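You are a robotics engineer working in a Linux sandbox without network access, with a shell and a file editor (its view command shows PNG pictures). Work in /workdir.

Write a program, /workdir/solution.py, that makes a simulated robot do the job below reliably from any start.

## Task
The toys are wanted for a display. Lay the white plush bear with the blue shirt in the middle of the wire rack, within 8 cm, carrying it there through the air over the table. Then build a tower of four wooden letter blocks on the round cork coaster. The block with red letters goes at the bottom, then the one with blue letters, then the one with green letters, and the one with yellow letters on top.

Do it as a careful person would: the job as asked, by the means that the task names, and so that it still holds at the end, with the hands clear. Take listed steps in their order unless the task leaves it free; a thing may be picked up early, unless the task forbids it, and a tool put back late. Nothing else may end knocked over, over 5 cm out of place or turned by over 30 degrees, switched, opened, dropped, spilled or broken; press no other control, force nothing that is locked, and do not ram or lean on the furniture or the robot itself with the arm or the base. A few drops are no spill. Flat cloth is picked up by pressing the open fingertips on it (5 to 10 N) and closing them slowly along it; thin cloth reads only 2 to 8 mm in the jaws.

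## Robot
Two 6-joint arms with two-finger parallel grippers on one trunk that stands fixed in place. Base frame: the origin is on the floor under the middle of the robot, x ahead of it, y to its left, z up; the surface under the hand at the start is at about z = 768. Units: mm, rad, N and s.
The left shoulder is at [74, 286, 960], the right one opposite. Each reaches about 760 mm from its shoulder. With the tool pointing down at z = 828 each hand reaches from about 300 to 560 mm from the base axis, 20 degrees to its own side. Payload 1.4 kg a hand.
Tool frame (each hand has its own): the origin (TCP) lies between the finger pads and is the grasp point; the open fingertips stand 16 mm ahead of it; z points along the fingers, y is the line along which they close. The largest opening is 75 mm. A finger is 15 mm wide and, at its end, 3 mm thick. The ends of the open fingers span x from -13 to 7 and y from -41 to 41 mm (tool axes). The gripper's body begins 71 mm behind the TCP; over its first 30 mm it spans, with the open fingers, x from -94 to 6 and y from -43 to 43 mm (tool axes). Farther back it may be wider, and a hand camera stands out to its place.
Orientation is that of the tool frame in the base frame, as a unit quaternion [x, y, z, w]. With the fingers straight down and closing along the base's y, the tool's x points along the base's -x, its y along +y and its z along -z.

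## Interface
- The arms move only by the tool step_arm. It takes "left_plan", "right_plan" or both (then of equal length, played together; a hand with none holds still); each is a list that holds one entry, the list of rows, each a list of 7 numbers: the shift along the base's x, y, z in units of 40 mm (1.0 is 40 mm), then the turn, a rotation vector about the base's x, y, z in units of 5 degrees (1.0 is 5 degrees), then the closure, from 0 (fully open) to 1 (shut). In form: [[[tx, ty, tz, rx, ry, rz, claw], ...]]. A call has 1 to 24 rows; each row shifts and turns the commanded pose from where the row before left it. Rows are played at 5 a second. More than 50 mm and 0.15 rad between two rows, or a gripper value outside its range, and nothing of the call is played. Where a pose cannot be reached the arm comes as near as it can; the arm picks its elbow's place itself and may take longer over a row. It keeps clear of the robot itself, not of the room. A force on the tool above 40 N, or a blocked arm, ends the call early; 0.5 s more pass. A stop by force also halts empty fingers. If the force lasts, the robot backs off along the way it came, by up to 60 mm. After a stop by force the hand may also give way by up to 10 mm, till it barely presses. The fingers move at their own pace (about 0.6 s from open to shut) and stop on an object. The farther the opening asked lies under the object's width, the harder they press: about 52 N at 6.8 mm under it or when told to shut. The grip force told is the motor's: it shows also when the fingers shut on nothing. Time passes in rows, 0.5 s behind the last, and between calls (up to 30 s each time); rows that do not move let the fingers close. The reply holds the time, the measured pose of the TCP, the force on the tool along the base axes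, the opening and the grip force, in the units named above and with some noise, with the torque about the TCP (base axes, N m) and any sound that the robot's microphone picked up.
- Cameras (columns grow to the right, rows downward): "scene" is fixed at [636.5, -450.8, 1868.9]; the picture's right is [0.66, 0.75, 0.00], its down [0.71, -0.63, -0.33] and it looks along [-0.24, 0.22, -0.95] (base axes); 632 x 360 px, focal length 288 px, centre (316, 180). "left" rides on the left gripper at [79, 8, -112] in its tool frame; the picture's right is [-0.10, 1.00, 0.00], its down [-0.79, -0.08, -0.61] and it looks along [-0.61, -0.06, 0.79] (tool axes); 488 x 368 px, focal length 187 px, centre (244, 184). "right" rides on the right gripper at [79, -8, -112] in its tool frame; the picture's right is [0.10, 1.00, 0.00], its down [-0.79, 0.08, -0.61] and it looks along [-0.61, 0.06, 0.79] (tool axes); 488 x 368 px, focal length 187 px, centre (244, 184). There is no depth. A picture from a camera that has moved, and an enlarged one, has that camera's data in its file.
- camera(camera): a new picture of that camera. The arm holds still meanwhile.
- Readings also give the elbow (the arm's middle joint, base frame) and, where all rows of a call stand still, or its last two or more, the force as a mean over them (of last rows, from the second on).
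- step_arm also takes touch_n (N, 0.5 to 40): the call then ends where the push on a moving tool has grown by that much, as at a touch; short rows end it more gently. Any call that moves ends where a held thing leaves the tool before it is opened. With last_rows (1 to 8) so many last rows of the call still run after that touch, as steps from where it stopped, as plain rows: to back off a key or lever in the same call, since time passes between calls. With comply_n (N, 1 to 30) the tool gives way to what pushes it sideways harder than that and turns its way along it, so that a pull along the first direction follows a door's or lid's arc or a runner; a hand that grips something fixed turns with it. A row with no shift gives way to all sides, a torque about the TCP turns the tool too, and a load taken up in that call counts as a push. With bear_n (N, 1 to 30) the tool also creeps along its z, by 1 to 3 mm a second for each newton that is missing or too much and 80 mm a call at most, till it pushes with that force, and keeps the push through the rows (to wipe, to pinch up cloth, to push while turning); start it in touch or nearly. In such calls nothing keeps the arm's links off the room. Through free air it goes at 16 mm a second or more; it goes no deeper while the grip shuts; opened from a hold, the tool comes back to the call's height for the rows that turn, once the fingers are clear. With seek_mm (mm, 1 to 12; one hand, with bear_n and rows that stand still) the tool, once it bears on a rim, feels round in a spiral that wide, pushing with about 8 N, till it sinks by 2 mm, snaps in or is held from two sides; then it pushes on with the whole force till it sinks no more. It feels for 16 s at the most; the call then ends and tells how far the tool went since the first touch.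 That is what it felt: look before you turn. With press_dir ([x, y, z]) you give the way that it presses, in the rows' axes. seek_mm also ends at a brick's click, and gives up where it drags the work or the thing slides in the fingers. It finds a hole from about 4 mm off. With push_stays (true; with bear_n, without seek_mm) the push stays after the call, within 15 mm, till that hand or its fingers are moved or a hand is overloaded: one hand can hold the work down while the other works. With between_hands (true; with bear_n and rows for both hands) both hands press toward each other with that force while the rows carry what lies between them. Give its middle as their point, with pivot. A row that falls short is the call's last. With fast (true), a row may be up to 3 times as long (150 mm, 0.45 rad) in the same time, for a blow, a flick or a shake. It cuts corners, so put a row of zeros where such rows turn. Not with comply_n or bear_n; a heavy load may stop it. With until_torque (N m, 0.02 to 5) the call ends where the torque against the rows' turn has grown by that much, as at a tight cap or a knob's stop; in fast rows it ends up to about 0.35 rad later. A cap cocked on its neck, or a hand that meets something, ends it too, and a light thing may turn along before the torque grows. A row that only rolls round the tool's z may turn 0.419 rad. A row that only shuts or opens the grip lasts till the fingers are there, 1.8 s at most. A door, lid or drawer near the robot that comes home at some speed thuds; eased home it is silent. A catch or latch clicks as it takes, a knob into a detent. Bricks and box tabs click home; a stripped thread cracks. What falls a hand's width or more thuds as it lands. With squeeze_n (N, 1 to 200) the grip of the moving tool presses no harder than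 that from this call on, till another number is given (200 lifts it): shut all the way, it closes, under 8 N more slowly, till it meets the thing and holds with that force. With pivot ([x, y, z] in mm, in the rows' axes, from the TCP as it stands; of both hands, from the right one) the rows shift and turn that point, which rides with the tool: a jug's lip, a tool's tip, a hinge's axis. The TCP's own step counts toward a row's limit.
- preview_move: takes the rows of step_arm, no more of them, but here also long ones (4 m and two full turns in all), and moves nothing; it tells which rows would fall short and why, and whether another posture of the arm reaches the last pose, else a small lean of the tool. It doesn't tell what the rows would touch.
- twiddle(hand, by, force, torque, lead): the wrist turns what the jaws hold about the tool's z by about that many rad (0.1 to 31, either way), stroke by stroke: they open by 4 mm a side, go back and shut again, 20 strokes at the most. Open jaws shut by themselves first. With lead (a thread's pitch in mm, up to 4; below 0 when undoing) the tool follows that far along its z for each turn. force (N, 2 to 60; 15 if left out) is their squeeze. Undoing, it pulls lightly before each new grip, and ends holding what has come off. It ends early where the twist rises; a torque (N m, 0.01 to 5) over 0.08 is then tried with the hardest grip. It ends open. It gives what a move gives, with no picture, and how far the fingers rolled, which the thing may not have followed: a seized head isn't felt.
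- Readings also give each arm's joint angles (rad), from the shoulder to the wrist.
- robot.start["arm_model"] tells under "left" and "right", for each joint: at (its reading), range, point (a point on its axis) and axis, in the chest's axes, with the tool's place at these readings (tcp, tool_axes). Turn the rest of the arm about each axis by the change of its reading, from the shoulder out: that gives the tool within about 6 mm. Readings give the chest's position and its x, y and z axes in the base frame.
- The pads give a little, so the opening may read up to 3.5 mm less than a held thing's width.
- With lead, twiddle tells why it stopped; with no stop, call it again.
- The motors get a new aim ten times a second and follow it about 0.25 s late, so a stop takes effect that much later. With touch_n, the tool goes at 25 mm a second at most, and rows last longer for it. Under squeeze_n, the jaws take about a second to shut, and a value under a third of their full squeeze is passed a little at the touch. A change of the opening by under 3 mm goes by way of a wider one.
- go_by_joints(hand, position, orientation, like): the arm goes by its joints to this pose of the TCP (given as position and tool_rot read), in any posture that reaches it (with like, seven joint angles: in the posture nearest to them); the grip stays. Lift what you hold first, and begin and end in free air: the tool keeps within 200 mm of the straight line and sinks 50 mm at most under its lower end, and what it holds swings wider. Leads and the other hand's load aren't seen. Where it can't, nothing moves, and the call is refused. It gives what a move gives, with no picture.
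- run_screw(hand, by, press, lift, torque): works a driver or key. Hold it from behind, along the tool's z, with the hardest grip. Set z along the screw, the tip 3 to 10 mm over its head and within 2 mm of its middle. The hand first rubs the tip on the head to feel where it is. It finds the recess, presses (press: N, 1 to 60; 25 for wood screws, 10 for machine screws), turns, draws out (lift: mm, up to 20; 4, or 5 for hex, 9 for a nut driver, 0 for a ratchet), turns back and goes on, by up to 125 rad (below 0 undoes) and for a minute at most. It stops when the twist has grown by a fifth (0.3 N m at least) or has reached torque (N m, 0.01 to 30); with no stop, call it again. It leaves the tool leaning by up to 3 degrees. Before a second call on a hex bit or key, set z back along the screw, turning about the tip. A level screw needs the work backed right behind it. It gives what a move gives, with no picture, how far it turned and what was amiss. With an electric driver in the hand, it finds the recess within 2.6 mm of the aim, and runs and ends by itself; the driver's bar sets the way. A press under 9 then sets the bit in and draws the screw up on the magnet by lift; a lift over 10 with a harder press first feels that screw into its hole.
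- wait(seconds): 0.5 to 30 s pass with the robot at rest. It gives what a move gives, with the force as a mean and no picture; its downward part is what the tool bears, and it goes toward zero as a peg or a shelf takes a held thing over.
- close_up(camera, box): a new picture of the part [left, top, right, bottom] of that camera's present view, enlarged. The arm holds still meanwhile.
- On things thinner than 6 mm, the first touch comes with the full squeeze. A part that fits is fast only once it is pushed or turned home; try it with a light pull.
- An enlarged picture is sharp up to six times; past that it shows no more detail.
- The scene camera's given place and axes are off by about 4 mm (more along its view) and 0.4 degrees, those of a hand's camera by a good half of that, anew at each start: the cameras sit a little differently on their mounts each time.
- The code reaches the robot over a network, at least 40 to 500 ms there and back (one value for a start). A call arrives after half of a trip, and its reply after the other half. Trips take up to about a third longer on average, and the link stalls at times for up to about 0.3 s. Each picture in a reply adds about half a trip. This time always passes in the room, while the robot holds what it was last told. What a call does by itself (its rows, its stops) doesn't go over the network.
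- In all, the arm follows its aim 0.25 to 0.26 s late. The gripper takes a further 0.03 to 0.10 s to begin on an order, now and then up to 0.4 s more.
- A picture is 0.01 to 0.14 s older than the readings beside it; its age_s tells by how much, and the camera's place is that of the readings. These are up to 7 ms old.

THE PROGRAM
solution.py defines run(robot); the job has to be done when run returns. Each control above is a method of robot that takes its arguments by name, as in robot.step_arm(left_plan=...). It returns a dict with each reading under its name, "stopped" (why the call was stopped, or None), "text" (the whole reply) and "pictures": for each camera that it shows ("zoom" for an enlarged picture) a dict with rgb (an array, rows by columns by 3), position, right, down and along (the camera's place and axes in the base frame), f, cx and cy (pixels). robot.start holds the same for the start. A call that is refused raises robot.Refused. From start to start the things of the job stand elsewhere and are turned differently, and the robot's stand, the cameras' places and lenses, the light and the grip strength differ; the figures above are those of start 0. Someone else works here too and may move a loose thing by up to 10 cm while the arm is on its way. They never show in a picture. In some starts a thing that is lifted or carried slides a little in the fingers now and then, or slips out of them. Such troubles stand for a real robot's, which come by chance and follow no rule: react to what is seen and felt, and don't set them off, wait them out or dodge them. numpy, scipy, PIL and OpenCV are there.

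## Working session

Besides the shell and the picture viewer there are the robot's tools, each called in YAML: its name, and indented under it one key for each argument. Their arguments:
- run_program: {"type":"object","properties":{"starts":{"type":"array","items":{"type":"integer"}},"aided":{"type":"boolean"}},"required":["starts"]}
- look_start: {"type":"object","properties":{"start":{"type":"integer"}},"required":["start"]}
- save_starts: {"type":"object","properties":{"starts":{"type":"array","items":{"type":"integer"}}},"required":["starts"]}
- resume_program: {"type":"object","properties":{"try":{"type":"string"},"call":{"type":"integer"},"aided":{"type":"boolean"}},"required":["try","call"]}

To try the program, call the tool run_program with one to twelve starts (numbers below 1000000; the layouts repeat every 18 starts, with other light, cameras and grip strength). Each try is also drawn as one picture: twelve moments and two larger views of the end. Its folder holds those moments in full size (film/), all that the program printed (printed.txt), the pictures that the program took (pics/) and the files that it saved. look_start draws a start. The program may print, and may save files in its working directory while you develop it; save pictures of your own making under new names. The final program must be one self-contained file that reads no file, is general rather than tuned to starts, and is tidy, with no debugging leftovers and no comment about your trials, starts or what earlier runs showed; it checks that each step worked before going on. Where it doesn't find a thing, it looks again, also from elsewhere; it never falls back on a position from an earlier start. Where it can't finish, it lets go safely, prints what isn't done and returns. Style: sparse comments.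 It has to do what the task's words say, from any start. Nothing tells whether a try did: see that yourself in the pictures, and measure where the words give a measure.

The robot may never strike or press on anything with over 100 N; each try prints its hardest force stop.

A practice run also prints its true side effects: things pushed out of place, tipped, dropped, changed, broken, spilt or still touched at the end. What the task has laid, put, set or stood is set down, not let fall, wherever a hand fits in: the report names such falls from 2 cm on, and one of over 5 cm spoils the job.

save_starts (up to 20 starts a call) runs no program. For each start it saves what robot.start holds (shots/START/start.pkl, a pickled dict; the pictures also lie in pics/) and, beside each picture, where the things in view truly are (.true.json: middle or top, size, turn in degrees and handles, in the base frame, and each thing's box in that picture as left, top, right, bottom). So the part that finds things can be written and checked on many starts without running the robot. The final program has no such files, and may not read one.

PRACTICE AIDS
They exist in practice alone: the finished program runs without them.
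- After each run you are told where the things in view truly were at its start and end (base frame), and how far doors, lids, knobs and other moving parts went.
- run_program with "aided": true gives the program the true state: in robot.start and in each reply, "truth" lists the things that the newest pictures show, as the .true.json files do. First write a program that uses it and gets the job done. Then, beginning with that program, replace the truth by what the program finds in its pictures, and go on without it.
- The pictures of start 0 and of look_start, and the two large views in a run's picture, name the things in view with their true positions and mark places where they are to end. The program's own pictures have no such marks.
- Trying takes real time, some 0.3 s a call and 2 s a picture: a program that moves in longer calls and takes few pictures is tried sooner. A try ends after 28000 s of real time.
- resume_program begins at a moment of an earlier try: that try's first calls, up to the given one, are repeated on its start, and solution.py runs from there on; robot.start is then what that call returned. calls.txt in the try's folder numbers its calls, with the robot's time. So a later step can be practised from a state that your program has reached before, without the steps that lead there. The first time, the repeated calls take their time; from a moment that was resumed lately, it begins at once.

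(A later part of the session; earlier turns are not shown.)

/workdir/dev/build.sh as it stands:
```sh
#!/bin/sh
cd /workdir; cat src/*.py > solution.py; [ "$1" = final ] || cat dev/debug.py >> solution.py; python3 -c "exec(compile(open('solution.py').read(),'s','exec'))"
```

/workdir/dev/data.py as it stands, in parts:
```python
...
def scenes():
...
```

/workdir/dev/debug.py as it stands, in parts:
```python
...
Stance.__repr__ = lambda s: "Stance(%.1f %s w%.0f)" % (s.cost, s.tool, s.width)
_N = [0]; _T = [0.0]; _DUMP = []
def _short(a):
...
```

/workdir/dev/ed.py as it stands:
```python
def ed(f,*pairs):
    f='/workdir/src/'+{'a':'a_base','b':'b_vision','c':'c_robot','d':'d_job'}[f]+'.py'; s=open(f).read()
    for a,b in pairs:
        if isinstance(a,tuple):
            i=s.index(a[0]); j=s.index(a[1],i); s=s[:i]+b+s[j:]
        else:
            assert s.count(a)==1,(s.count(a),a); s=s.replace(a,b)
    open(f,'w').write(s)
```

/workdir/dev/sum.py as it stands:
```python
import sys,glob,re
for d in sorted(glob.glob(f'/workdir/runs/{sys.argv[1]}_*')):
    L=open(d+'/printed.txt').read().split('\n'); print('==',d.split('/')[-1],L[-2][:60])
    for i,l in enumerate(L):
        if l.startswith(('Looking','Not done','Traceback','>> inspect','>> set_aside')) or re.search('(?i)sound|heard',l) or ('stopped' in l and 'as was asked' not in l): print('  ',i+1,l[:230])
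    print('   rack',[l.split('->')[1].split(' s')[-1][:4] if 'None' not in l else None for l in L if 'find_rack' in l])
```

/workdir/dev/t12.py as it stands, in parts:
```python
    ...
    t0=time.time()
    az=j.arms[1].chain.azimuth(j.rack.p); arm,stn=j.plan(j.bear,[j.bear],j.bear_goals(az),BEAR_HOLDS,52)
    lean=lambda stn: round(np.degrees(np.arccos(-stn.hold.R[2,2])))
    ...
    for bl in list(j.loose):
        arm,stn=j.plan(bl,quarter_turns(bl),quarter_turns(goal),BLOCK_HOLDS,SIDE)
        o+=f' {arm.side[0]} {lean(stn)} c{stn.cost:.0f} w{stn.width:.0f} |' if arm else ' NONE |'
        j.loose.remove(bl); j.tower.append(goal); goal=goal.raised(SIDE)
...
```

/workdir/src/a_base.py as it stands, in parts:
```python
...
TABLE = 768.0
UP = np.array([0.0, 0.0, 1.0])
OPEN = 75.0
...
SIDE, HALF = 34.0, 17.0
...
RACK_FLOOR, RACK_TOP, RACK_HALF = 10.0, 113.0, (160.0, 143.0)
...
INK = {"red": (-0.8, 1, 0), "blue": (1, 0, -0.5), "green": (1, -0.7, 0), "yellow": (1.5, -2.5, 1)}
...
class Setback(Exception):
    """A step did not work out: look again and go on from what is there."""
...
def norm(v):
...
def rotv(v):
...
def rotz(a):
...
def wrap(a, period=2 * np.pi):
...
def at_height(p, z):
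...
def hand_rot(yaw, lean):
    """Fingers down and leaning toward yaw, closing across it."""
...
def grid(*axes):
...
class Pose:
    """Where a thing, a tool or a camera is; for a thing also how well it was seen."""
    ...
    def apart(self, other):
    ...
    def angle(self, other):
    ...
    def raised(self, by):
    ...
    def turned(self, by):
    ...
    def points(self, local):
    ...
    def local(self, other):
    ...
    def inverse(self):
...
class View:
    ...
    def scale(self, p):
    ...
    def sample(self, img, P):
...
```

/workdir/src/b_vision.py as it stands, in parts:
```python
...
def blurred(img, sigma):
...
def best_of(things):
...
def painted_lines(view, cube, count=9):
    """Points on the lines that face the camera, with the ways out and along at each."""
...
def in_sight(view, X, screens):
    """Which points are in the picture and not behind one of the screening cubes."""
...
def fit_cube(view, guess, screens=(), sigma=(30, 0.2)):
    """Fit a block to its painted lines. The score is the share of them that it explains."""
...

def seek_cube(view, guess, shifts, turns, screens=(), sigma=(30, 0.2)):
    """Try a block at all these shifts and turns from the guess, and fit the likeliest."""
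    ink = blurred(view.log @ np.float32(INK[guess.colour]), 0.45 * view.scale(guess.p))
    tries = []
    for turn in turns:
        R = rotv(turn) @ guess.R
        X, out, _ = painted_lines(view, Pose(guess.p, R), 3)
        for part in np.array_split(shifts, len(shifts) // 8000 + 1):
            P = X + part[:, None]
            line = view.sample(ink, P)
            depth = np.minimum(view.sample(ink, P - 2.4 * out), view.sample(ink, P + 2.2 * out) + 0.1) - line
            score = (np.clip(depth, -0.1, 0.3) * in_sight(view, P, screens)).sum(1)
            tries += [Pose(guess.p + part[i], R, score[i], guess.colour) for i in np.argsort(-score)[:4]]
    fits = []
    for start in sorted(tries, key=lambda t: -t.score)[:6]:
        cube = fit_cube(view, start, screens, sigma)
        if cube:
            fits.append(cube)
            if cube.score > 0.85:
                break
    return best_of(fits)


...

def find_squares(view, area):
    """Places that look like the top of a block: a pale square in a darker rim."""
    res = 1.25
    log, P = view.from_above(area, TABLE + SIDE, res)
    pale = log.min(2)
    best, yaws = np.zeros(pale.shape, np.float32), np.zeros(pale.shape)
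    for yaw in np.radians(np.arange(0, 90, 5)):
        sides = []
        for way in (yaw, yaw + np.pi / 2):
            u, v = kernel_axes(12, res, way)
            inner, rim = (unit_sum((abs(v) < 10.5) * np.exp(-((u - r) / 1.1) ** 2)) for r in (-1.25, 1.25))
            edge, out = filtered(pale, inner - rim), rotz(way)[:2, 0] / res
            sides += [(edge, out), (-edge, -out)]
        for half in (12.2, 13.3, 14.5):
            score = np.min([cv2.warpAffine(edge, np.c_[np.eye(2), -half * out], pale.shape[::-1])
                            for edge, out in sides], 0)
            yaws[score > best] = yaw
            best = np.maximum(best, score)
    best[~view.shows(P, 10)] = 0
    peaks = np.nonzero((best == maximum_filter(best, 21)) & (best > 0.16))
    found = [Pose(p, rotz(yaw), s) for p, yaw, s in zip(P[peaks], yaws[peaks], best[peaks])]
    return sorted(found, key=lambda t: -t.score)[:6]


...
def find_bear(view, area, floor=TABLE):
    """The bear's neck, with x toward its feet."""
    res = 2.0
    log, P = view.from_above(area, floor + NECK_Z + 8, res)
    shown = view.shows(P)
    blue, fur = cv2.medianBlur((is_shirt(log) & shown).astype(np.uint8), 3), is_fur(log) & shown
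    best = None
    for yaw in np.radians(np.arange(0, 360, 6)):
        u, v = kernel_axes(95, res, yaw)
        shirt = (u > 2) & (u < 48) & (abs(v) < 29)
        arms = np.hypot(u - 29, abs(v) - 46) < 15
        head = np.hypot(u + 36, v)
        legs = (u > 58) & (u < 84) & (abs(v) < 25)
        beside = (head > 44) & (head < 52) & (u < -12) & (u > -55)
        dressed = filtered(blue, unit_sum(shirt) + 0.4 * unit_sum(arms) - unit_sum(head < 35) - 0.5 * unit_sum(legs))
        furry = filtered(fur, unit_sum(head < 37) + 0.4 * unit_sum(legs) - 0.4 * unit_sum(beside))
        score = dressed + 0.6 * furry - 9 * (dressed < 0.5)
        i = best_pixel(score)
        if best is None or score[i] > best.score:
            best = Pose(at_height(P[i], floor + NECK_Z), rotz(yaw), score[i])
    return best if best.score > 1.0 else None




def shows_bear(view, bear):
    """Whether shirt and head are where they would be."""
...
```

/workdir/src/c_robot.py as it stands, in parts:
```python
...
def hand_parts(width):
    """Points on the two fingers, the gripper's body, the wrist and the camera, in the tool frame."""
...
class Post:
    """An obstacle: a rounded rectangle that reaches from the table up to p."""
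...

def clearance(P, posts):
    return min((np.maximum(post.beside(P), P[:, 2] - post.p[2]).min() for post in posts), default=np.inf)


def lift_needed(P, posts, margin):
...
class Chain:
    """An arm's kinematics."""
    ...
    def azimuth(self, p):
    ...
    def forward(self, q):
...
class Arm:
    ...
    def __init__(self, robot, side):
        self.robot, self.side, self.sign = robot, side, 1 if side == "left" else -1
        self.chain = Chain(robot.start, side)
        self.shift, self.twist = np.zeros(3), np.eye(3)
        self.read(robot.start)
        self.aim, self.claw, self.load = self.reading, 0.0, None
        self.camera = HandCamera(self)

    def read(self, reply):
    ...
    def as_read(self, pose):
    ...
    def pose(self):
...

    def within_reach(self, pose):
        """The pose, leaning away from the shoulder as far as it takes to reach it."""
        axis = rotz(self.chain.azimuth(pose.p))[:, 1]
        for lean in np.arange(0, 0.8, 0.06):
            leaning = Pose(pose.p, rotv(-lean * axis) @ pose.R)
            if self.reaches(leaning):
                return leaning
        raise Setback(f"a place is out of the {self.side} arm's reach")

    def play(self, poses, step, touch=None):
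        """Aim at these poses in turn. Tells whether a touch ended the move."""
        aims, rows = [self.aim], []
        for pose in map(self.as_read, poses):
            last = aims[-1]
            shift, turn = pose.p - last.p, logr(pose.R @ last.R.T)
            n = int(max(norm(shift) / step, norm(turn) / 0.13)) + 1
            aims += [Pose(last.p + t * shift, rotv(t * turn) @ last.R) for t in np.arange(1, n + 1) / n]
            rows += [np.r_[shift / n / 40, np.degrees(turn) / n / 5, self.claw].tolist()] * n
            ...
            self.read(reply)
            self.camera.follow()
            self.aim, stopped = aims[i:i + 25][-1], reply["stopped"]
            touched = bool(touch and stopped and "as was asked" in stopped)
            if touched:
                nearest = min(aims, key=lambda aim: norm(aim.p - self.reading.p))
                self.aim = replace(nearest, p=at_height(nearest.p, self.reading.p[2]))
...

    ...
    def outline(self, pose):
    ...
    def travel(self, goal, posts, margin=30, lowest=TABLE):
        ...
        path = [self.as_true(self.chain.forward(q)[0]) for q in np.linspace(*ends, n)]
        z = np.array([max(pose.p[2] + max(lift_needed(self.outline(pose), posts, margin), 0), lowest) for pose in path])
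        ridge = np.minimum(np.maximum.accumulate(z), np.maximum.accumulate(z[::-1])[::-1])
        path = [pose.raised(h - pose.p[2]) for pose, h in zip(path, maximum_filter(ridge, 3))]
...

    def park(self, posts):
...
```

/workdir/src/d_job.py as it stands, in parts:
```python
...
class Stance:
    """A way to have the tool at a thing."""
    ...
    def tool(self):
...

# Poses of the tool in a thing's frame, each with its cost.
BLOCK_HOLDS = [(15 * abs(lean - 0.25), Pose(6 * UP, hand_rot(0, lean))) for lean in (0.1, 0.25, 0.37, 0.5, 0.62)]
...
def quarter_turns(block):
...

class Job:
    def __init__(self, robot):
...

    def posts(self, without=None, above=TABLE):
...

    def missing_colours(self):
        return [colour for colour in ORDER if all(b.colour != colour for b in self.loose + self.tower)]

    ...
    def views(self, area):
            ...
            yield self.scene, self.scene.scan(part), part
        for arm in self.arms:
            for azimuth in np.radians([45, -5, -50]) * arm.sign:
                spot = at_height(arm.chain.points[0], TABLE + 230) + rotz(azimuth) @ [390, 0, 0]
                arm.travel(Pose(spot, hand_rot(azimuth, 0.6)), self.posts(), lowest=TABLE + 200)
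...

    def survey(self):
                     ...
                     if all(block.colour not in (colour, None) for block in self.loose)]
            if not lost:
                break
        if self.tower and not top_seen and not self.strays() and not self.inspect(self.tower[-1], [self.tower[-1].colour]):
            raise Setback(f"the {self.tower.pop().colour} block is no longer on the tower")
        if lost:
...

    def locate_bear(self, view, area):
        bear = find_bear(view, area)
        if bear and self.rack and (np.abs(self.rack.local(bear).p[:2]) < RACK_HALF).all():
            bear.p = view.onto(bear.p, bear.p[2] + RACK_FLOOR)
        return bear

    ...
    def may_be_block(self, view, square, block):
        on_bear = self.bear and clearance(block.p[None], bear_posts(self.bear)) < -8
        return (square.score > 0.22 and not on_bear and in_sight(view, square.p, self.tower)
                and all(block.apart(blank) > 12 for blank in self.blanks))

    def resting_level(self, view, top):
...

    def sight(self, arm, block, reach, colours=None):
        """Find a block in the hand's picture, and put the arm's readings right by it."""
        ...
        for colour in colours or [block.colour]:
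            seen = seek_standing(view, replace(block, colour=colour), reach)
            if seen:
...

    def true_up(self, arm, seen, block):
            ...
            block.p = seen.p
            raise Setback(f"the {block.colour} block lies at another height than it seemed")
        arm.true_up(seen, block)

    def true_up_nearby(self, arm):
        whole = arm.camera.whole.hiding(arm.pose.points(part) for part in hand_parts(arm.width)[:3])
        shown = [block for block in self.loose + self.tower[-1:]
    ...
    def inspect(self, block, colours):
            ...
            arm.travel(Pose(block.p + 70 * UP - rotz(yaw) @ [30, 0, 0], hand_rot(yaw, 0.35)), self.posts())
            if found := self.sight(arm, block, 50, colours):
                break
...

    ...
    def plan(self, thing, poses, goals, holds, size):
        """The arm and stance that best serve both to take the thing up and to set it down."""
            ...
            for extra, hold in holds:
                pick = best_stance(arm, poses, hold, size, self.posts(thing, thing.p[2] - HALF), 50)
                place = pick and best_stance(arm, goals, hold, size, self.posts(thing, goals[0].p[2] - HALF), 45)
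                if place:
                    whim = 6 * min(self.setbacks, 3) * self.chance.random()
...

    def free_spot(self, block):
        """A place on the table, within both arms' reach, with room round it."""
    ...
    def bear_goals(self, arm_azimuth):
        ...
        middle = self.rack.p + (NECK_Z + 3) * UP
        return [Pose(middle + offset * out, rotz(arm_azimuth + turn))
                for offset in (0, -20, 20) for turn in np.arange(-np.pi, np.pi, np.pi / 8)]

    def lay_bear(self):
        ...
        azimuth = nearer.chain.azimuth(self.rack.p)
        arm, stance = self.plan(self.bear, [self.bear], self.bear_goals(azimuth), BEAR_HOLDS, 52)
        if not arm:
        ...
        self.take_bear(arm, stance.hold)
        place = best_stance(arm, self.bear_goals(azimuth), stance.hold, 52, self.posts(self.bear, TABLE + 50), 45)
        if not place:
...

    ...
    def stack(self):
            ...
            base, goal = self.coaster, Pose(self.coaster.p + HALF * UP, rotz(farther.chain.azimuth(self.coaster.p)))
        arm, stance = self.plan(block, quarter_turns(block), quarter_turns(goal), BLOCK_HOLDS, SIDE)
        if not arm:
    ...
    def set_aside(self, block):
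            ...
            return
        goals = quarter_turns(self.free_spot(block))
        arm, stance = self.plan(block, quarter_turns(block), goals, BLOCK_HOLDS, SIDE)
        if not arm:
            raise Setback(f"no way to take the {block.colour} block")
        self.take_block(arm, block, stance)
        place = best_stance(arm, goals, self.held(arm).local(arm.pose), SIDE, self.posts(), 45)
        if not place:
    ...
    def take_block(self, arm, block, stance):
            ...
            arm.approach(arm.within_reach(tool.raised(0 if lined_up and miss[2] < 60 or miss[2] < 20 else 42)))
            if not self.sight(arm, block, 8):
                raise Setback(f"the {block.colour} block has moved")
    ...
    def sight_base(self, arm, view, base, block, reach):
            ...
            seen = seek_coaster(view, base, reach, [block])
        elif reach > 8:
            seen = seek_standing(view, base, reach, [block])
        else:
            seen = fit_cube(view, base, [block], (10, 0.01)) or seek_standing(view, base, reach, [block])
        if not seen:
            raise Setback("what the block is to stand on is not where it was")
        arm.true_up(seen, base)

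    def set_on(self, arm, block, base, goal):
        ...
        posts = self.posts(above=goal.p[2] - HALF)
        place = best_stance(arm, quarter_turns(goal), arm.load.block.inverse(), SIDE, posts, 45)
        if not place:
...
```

View /workdir/runs/010_start41/film.png

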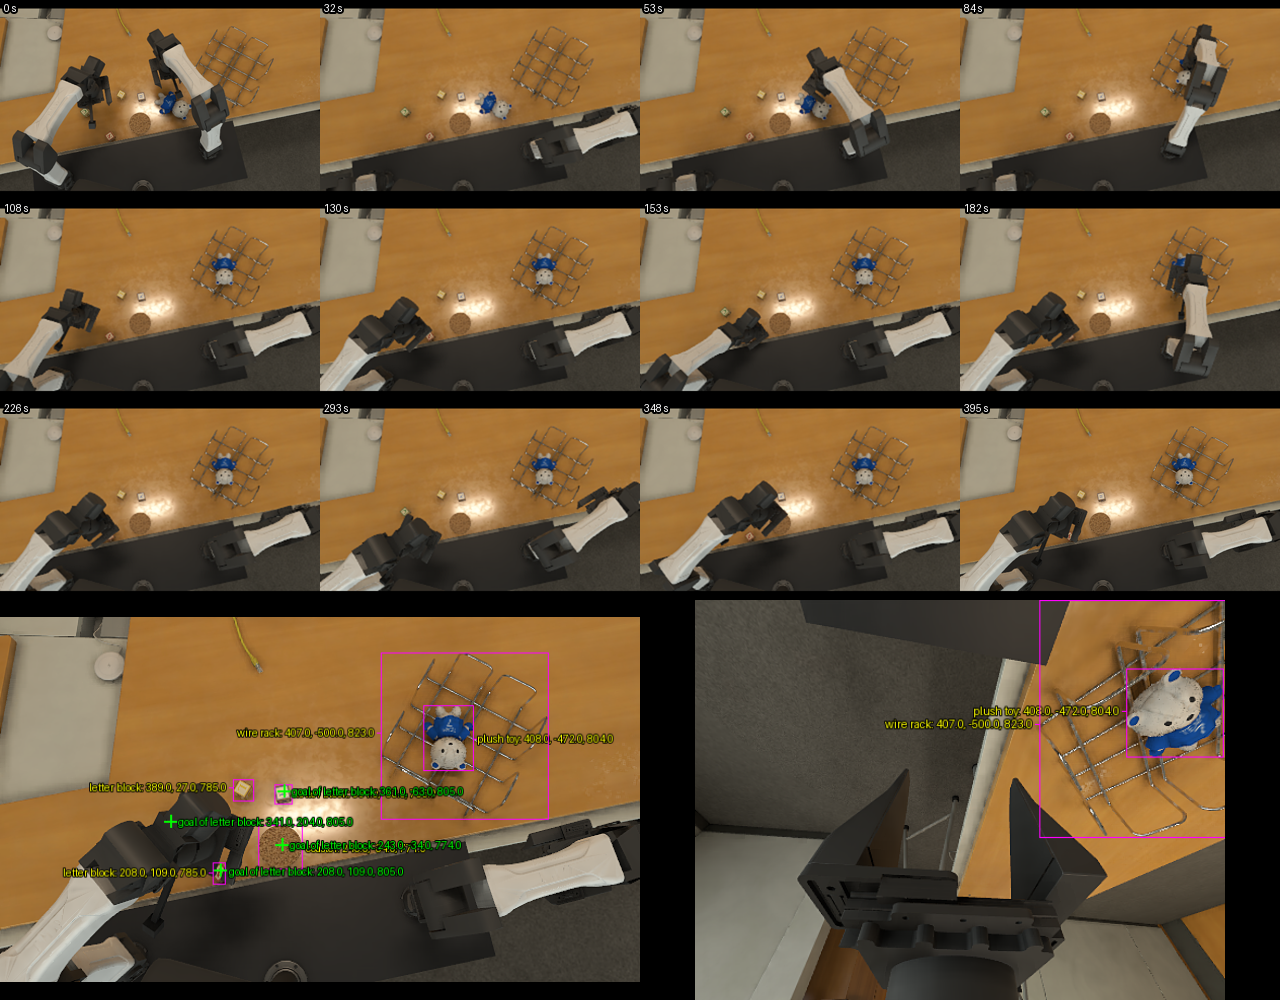

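```bash
cd /workdir && cat dev/data.py | head -40; cat > dev/t15.py <<'E'
exec(open('dev/load.py').read())
st=pickle.load(open('shots/5/start.pkl','rb'))
c=Chain(st,'right'); print(c.points,c.axes.round(2),c.tool.p,c.low,c.high, sep='\n')
print([norm(c.points[i+1]-c.points[i]) for i in range(5)], c.tool.local(Pose(c.points[3],np.eye(3))).p)
for r in (250,350,450,500,550,600):
  o=[]
  for lean in (-0.3,0.1,0.25,0.37,0.5,0.62):
    p=c.points[0]*[1,1,0]+[r*0.6,r*0.8,800]; q=c.inverse(Pose(p,hand_rot(c.azimuth(p),lean)))
    if q is None: o.append(None); continue
    _,P,_=c.forward(q); o.append((round(norm(P[3]-P[1])/(norm(P[2]-P[1])+norm(P[3]-P[2])),2),round(q[2],2)))
  print(r,[x and (float(x[0]),float(x[1])) for x in o])
seen=set()
for s,w,b,r,T in scenes():
    B={tuple(t['p']):t for t in T if t['name']=='letter block'}
    print(s,[(int(t['p'][0]),int(t['p'][1]),int(wrap(t['yaw'],90))) for t in B.values()],[(n[:4],t['p'][:2].astype(int).tolist()) for n in ('coaster','plush toy','wire rack') for t in [t for t in T if t['name']==n][:1]])
E
python3 dev/t15.py
```

```text
import pickle,glob,json,numpy as np
def scenes():
    for d in sorted(glob.glob('/workdir/runs/00[67]_start*'),key=lambda s:int(s.split('start')[1])):
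        L=pickle.load(open(d+'/log.pkl','rb')); s=int(d.split('start')[1])
        T={}
        for t in L[-1]['truth']:
            p=t.get('top',t.get('centre'))
            if t['name'] in('wire rack','coaster') and 'top' not in t: continue
            T[(t['name'],tuple(p))]=dict(t,p=np.array(p))
        yield s,L[0]['pic'],L[1]['pic'],L[2]['pic'],list(T.values())
[[  59.9 -300.1  919.2]
 [  78.8 -293.7  960.1]
 [ 152.2 -268.9 1212.5]
 [ 390.9 -188.3 1199. ]
 [ 428.9 -175.5 1125.3]
 [ 391.6 -187.9 1089.7]]
[[ 0.   0.   1. ]
 [-0.3  0.9  0. ]
 [-0.3  0.9  0. ]
 [-0.3  0.9  0. ]
 [-0.9 -0.3 -0. ]
 [ 0.   0.  -1. ]]
[ 348.3 -186.7  958.5]
[-2.5 -1.4  0.1 -1.4  0.1 -2. ]
[2.9 2.  3.  1.4 3.  2. ]
[45.50802144596926, 264.0234085078518, 252.23937547040111, 83.90190739377508, 53.03216063674936] [ -43.7    0.6 -240.3]
250 [(0.67, 1.91), (0.51, 2.31), (0.44, 2.46), (0.39, 2.58), (0.33, 2.72), (0.27, 2.83)]
350 [(0.86, 1.29), (0.7, 1.84), (0.63, 2.03), (0.57, 2.17), (0.51, 2.31), (0.45, 2.44)]
450 [None, (0.89, 1.21), (0.82, 1.47), (0.76, 1.66), (0.7, 1.84), (0.64, 1.99)]
500 [None, (0.98, 0.63), (0.91, 1.09), (0.85, 1.33), (0.79, 1.55), (0.74, 1.72)]
550 [None, None, None, (0.95, 0.88), (0.89, 1.19), (0.83, 1.41)]
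600 [None, None, None, None, (0.98, 0.6), (0.93, 1.0)]
0 [(256, 40, 19), (471, -187, 33), (422, 109, -39), (416, 13, 25)] [('coas', [285, -70]), ('plus', [337, -253]), ('wire', [386, -558])]
1 [(391, 226, 24), (497, -93, 8), (506, 116, -14), (543, -9, -17)] [('coas', [369, -32]), ('plus', [387, -203]), ('wire', [518, -499])]
2 [(328, 166, -42), (431, -80, -20), (457, 224, 42), (485, 38, 23)] [('coas', [300, -45]), ('plus', [337, -203]), ('wire', [453, -496])]
3 [(257, 33, -39), (481, -187, -4), (414, -25, -2), (492, -90, -15)] [('coas', [336, -115]), ('plus', [337, -253]), ('wire', [399, -613])]
4 [(299, 99, -37), (493, -183, -36), (395, 64, 37), (486, -77, -29)] [('coas', [309, -63]), ('plus', [337, -253]), ('wire', [399, -571])]
5 [(208, 109, 27), (361, -63, 1), (341, 204, 33), (389, 27, -40)] [('coas', [243, -34]), ('plus', [287, -203]), ('wire', [407, -500])]
6 [(290, 107, -36), (463, -111, -38), (333, 175, -29), (445, -18, -28)] [('coas', [287, -37]), ('plus', [337, -203]), ('wire', [451, -509])]
7 [(334, 159, -14), (515, -134, 40), (462, 102, 30), (489, 23, -7)] [('coas', [367, -47]), ('plus', [387, -203]), ('wire', [441, -510])]
8 [(270, 115, 7), (482, -52, -40), (334, 104, 3), (475, 21, 27)] [('coas', [280, -41]), ('plus', [337, -203]), ('wire', [418, -591])]
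27 [(373, 196, -17), (424, -142, 39), (434, 116, 35), (454, 38, -9)] [('coas', [314, -16]), ('plus', [337, -253]), ('wire', [398, -540])]
28 [(292, 75, 0), (422, -188, -25), (348, 82, -2), (406, -11, -9)] [('coas', [249, -84]), ('plus', [287, -253]), ('wire', [456, -557])]
29 [(366, 129, 9), (448, -188, 5), (419, 49, -37), (494, 2, -12)] [('coas', [324, -110]), ('plus', [337, -253]), ('wire', [373, -536])]
30 [(296, 132, 32), (422, -134, 34), (422, 0, -37), (347, -52, -10)] [('coas', [305, -155]), ('plus', [337, -303]), ('wire', [398, -647])]
31 [(249, 54, 4), (389, -263, 23), (436, -32, 33), (371, -120, 2)] [('coas', [277, -125]), ('plus', [287, -303]), ('wire', [312, -651])]
32 [(263, 142, -45), (318, -98, -6), (366, 209, -38), (433, 72, -23)] [('coas', [260, 29]), ('plus', [287, -203]), ('wire', [357, -556])]
33 [(306, 236, 44), (467, -39, -38), (404, 222, 32), (394, 104, -35)] [('coas', [342, -19]), ('plus', [337, -203]), ('wire', [439, -546])]
34 [(393, 44, 32), (447, -111, 0), (467, 200, 6), (463, 6, 41)] [('coas', [276, -63]), ('plus', [337, -203]), ('wire', [450, -536])]
35 [(216, 198, -14), (394, -36, 1), (346, 145, -21), (318, 89, 14)] [('coas', [227, 82]), ('plus', [287, -203]), ('wire', [434, -454])]
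```

```bash
cd /workdir && cat > dev/t16.py <<'E'
import glob,re,sys,numpy as np
np.set_printoptions(precision=1,suppress=True,linewidth=200)
f=lambda s:np.array(s.split(),float)
for d in sorted(glob.glob(f'runs/{sys.argv[1]}_*')):
    L=open(glob.glob(d+'/trace.txt')[0] if glob.glob(d+'/trace.txt') else d+'/printed.txt').read().split('\n'); S=[];first=[];later=[];n=0
    for l in L:
        if l.startswith('>>'): n=0
        m=re.search(r'true_up d \[(.*?)\] \[(.*?)\] s(\S+) shift \[(.*?)\] twist \[(.*?)\]',l)
        if m:
            r=(np.linalg.norm(f(m[1])),np.linalg.norm(f(m[2])),float(m[3])); (later if n else first).append(r); n+=1; S.append(np.r_[f(m[4]),f(m[5])])
    S=np.array(S); print(d[-7:],'shift max',abs(S).max(0),'first max',np.max(first,0)[:2],'later max',np.max(later,0)[:2],'90%',np.percentile(later,90,axis=0)[:2],'minscore',np.min(later+first,0)[2])
E
python3 dev/t16.py 010
```

```text
start37 shift max [ 8.8 13.1  8.2  4.7  4.6  3. ] first max [26.6  5.4] later max [10.   0.6] 90% [2.1 0.4] minscore 0.6
start38 shift max [32.6 36.  17.   2.9  8.1  6.2] first max [33.8  6.2] later max [14.  14.3] 90% [4.  0.6] minscore 0.52
start39 shift max [17.4 27.2  9.2  4.2  4.9  3.2] first max [22.5  5.2] later max [6.3 1.2] 90% [1.5 0.4] minscore 0.63
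start40 shift max [ 7.  12.5  3.3  2.5  2.7  3.4] first max [13.7  3.3] later max [10.2  0.5] 90% [1.3 0.3] minscore 0.6
start41 shift max [ 8.6  5.9 19.3  3.   4.6  3.1] first max [22.6  4.9] later max [23.   2.2] 90% [3.9 1.2] minscore 0.85
start42 shift max [ 7.5 13.4  6.1  2.7  3.6  2.9] first max [16.2  4.8] later max [12.8  0.4] 90% [1.6 0.3] minscore 0.67
```

```bash
cd /workdir && cat > /tmp/e.py <<'E'
exec(open('/workdir/dev/ed.py').read())
ed('b',
(('def seek_cube(','def find_squares('),'''def seek_cube(view, guess, shifts, turns, screens=(), leeway=np.pi):
    """Try a block at all these shifts and turns from the guess, and fit the likeliest."""
    ink = blurred(view.log @ np.float32(INK[guess.colour]), 0.45 * view.scale(guess.p))
    tries = []
    for turn in turns:
        R = rotv(turn) @ guess.R
        X, out, _ = painted_lines(view, Pose(guess.p, R), 3)
        for part in np.array_split(shifts, len(shifts) // 8000 + 1):
            P = X + part[:, None]
            line = view.sample(ink, P)
            depth = np.minimum(view.sample(ink, P - 2.4 * out), view.sample(ink, P + 2.2 * out) + 0.1) - line
            score = (np.clip(depth, -0.1, 0.3) * in_sight(view, P, screens)).sum(1)
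            tries += [Pose(guess.p + part[i], R, score[i], guess.colour) for i in np.argsort(-score)[:4]]
    best = None
    for start in sorted(tries, key=lambda t: -t.score)[:6]:
        cube = fit_cube(view, start, screens)
        if cube and cube.angle(guess) < leeway:
            best = best_of([best, cube])
            if best.score > 0.93:
                break
    return best


def seek_standing(view, guess, reach, screens=(), leeway=0.35):
    """Find a block within reach (mm) and leeway (rad) of the guess."""
    ray = (guess.p - view.eye.p) / norm(guess.p - view.eye.p)
    a = np.cross(ray, view.eye.R[:, 0])
    a /= norm(a)
    steps = np.arange(-reach, reach + 1, 1.6)
    shifts = grid(steps, steps, (-9, 0, 9)) @ np.array([a, np.cross(ray, a), ray])
    return seek_cube(view, guess, shifts, np.outer((-0.3, 0, 0.3), leeway * UP), screens, leeway)


'''),
('''    return best if best.score > 1.0 else None




''','''    return best if best.score > 1.0 else None


'''))
ed('c',
('''        self.shift, self.twist = np.zeros(3), np.eye(3)
''','''        self.body = body_posts(self.chain.points[0])
        self.shift, self.twist = np.zeros(3), np.eye(3)
'''),
('''def clearance(P, posts):''','''def body_posts(shoulder):
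    """The plate that the arms stand on, and an arm's shoulder."""
    return [Post(857 * UP, 0, (162, 400)), Post(at_height(shoulder, 1012), 0, (0, 0), 70)]


def clearance(P, posts):'''),
('''    def within_reach(self, pose):''','''    def stretch(self, pose):
        """How near to straight the elbow is at this pose, from 0 to 1; infinite out of reach."""
        q = self.chain.inverse(self.as_read(pose))
        if q is None:
            return np.inf
        shoulder, elbow, wrist = self.chain.forward(q)[1][1:4]
        return norm(wrist - shoulder) / (norm(elbow - shoulder) + norm(wrist - elbow))

    def room(self, pose, hand, posts):
        return min(clearance(pose.points(hand), posts), clearance(self.as_read(pose).points(hand), self.body))

    def within_reach(self, pose):'''),
('''            self.aim, stopped = aims[i:i + 25][-1], reply["stopped"]
''','''            self.aim, stopped = aims[i:i + 25][-1], reply["stopped"]
            if not stopped and "out of reach" in reply["text"]:
                stopped = f"the {self.side} arm fell short"
'''),
('''        z = np.array([max(pose.p[2] + max(lift_needed(self.outline(pose), posts, margin), 0), lowest) for pose in path])
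''','''        lifts = [max(lift_needed(self.outline(pose), posts + self.body, margin), 0) for pose in path]
        z = np.array([max(pose.p[2] + lift, lowest) for pose, lift in zip(path, lifts)])
'''))
ed('d',
(('# Poses of the tool in a thing','class Job:'),'''# Poses of the tool in a thing's frame, each with its cost. Leaning back, the camera cannot see a tower.
BLOCK_HOLDS = [(15 * abs(lean - 0.25), Pose(6 * UP, hand_rot(0, lean))) for lean in (0, 0.12, 0.25, 0.37, 0.5, 0.62)]
BACK_HOLDS = [(-30 * lean, Pose(6 * UP, hand_rot(0, lean))) for lean in (-0.2, -0.4)]
BEAR_HOLDS = [(20 * abs(lean) + 3 * yaw, Pose(np.array([-5.0, 0, 0]), hand_rot(yaw, lean)))
              for lean in (-0.2, 0.1, 0.25, 0.4, 0.55) for yaw in (0, np.pi)]


def turns_of(block, count=4):
    """A block's poses all round, at a cost where they are not square with it."""
    return [(16 * abs(np.sin(2 * a)), block.turned(a)) for a in np.arange(count) * 2 * np.pi / count]


def best_stance(arm, choices, hold, size, posts):
    """The roomiest and easiest way to have the tool, at this hold, on one of a thing's poses."""
    hands = {width: np.vstack(hand_parts(width)) for width in (OPEN, 62, 52)}
    best, least = None, np.inf
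    for cost, thing in choices:
        tool = thing.place(hold)
        cost += 2 * wrap(tool.yaw + np.pi - arm.chain.azimuth(tool.p)) ** 2
        if cost >= least:
            continue
        room, width = max((min(arm.room(tool, hand, posts), (width - size) / 2 + 2, 22), width)
                          for width, hand in hands.items())
        cost += 22 - room + 6 * max(7 - room, 0)
        if room > 0 and cost < least:
            cost += 1200 * max(max(arm.stretch(tool.raised(h)) for h in (0, 50)) - 0.8, 0) ** 2
            if cost < least:
                best, least = Stance(cost, thing, hold, width), cost
    return best


'''),
('''            if not lost:
                break
''','''            if not lost:
                break
        self.park()
'''),
('''        for arm in self.arms:
            arm.park(self.posts())
        with_bear''','''        self.park()
        with_bear'''),
('''    def missing_colours(self):''','''    def park(self):
        for arm in self.arms:
            arm.park(self.posts())

    def in_rack(self, thing, margin=0):
        return bool(self.rack) and (np.abs(self.rack.local(thing).p[:2]) - margin < RACK_HALF).all()

    def missing_colours(self):'''),
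('''        if bear and self.rack and (np.abs(self.rack.local(bear).p[:2]) < RACK_HALF).all():
''','''        if bear and self.in_rack(bear):
'''),
('''        return (square.score > 0.22 and not on_bear and in_sight(view, square.p, self.tower)
                and all(block.apart(blank) > 12 for blank in self.blanks))
''','''        return (square.score > 0.22 and not on_bear and not self.in_rack(block, 25)
                and clearance(block.p[None], self.arms[0].body) > 0 and in_sight(view, square.p, self.tower)
                and all(block.apart(blank) > 12 for blank in self.blanks))
'''),
('''    def sight(self, arm, block, reach, colours=None):''','''    def sight(self, arm, block, reach, leeway=0.35, colours=None):'''),
('''replace(block, colour=colour), reach)''','''replace(block, colour=colour), reach, leeway=leeway)'''),
('''            raise Setback(f"the {block.colour} block lies at another height than it seemed")
''','''            raise Setback(f"the {block.colour} block lies at another height than it seemed")
        if pose.apart(arm.reading) > 35 + 5 * self.setbacks:
            block.p = seen.p
            raise Setback(f"the {block.colour} block has moved")
'''),
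('''self.sight(arm, block, 50, colours)''','''self.sight(arm, block, 50, colours=colours)'''),
('''self.posts(thing, thing.p[2] - HALF), 50)
                place = pick and best_stance(arm, goals, hold, size, self.posts(thing, goals[0].p[2] - HALF), 45)
''','''self.posts(thing, thing.p[2] - HALF))
                place = pick and best_stance(arm, goals, hold, size, self.posts(thing, goals[0][1].p[2] - HALF))
'''),
('''        return [Pose(middle + offset * out, rotz(arm_azimuth + turn))
''','''        return [(abs(offset) / 3, Pose(middle + offset * out, rotz(arm_azimuth + turn)))
'''),
('''self.plan(self.bear, [self.bear], ''','''self.plan(self.bear, [(0, self.bear)], '''),
('''self.posts(self.bear, TABLE + 50), 45)''','''self.posts(self.bear, TABLE + 50))'''),
('''self.plan(block, quarter_turns(block), quarter_turns(goal), BLOCK_HOLDS, SIDE)''','''self.plan(block, turns_of(block), turns_of(goal, 16), BLOCK_HOLDS, SIDE)'''),
('''        goals = quarter_turns(self.free_spot(block))
        arm, stance = self.plan(block, quarter_turns(block), goals, BLOCK_HOLDS, SIDE)
''','''        goals = turns_of(self.free_spot(block), 8)
        arm, stance = self.plan(block, turns_of(block), goals, BLOCK_HOLDS + BACK_HOLDS, SIDE)
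'''),
('''SIDE, self.posts(), 45)''','''SIDE, self.posts())'''),
('''            if not self.sight(arm, block, 8):''','''            if not self.sight(arm, block, 20, 0.1):'''),
('''        elif reach > 8:
            seen = seek_standing(view, base, reach, [block])
        else:
            seen = fit_cube(view, base, [block], (10, 0.01)) or seek_standing(view, base, reach, [block])
''','''        elif reach > 8:
            seen = seek_standing(view, base, reach, [block], 0.2)
        else:
            seen = fit_cube(view, base, [block], (10, 0.01))
            if not seen or seen.score < 0.8:
                seen = best_of([seen, seek_standing(view, base, 14, [block], 0.08)])
'''),
('''best_stance(arm, quarter_turns(goal), arm.load.block.inverse(), SIDE, posts, 45)''','''best_stance(arm, turns_of(goal, 16), arm.load.block.inverse(), SIDE, posts)'''),
)
s=open('dev/debug.py').read()
s=s.replace('''_N = [0];''','''_print = print; _F = []
def print(*a):
    if not _F: _F.append(open("trace.txt", "w", buffering=1))
    _print(*a, file=_F[0])
    if a and str(a[0]).startswith(("Looking", "Done", "Not done", "real")): _print(*a)
_N = [0];''')
open('dev/debug.py','w').write(s)
s=open('dev/sum.py').read().replace("printed.txt","trace.txt"); open('dev/sum.py','w').write(s)
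s=open('dev/t12.py').read().replace("j.bear,[j.bear]","j.bear,[(0,j.bear)]").replace(",45)",")").replace("quarter_turns(bl),quarter_turns(goal)","turns_of(bl),turns_of(goal,16)")
s=s.replace("""        o+=f' {arm.side[0]}""","""        if arm: pl=best_stance(arm,turns_of(goal,16),stn.hold,SIDE,j.posts(bl,goal.p[2]-HALF)); tw=np.degrees(wrap(pl.thing.yaw-goal.yaw,np.pi/2)); goal=pl.thing
        o+=f' {arm.side[0]}""").replace("w{stn.width:.0f} |","w{stn.width:.0f} p{pl.cost:.0f} t{tw:.0f} |")
open('dev/t12.py','w').write(s)
E
python3 /tmp/e.py && python3 dev/t12.py
```

```text
0 bear right 6 c10/11 off0 2.4s | l 14 c4 w75 p0 t0 | r 14 c0 w75 p0 t0 | l 29 c0 w75 p0 t-0 | l 21 c0 w75 p2 t0 | 7.7
1 bear right 23 c9/13 off0 4.6s | l 21 c1 w75 p0 t0 | r 29 c1 w75 p0 t0 | l 29 c0 w75 p0 t-0 | l 36 c12 w75 p0 t0 | 11.6
2 bear right 14 c9/11 off0 2.6s | l 14 c0 w75 p0 t0 | r 14 c1 w75 p0 t0 | l 14 c1 w75 p2 t-0 | l 29 c3 w75 p0 t0 | 7.9
3 bear right 23 c10/9 off0 2.8s | r 7 c0 w75 p0 t0 | r 14 c1 w75 p0 t0 | r 21 c1 w75 p0 t0 | r 29 c2 w75 p0 t0 | 10.5
4 bear right 14 c10/10 off0 2.5s | l 14 c1 w75 p1 t0 | r 21 c1 w75 p0 t0 | l 21 c0 w75 p0 t-0 | r 29 c1 w75 p0 t0 | 8.1
5 bear right 6 c9/9 off0 4.5s | l 0 c15 w52 p5 t0 | r 14 c2 w75 p0 t0 | l 14 c1 w75 p0 t-0 | l 14 c0 w75 p0 t0 | 8.8
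6 bear right 14 c9/12 off0 2.6s | l 14 c5 w75 p0 t0 | r 21 c3 w75 p0 t0 | l 14 c0 w75 p0 t-0 | l 29 c0 w75 p0 t0 | 7.9
7 bear right 14 c9/9 off0 2.5s | l 21 c0 w75 p0 t0 | r 29 c0 w75 p0 t0 | l 29 c1 w75 p0 t-0 | l 36 c0 w75 p0 t0 | 11.6
8 bear right 23 c9/8 off0 2.9s | l 14 c15 w75 p0 t0 | r 29 c12 w52 p3 t0 | l 14 c1 w75 p0 t-0 | l 29 c2 w75 p0 t0 | 9.5
27 bear right 6 c10/11 off0 1.9s | l 14 c0 w75 p0 t0 | r 14 c0 w75 p0 t0 | l 21 c1 w75 p0 t-0 | l 21 c2 w75 p0 t0 | 6.9
28 bear right 23 c10/9 off0 3.2s | l 7 c10 w75 p6 t0 | r 14 c1 w75 p0 t0 | l 21 c1 w75 p0 t-0 | r 21 c1 w75 p0 t0 | 8.6
29 bear right 6 c10/8 off0 1.5s | l 29 c2 w75 p0 t0 | r 14 c0 w75 p0 t0 | l 36 c0 w75 p0 t-0 | l 36 c1 w75 p0 t0 | 10.9
30 bear right 23 c10/11 off0 3.8s | l 36 c0 w75 p0 t0 | r 14 c0 w75 p0 t0 | r 21 c1 w75 p0 t0 | r 14 c8 w62 p0 t0 | 14.4
31 bear right 14 c10/9 off0 2.7s | r 7 c2 w75 p0 t0 | r 14 c0 w75 p0 t0 | r 21 c0 w75 p0 t0 | r 0 c3 w75 p0 t0 | 10.6
32 bear right 6 c9/9 off0 4.4s | l 7 c3 w75 p0 t-0 | r 14 c1 w75 p0 t0 | l 14 c0 w75 p0 t-0 | l 14 c0 w75 p0 t0 | 10.6
33 bear right 14 c9/11 off0 2.8s | l 14 c1 w75 p0 t0 | r 29 c0 w75 p0 t0 | l 21 c1 w75 p0 t-0 | l 21 c0 w75 p1 t0 | 8.4
34 bear right 14 c9/12 off0 3.2s | l 14 c6 w62 p0 t0 | r 14 c0 w75 p0 t0 | l 21 c0 w75 p0 t-0 | l 29 c0 w75 p0 t0 | 8.6
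35 bear right 6 c9/9 off0 4.9s | l 0 c12 w75 p4 t-0 | r 14 c1 w75 p7 t0 | l 14 c4 w75 p1 t0 | l 0 c5 w75 p1 t0 | 8.7
```

```bash
cd /workdir && dev/build.sh
```

```text
(no output)
```

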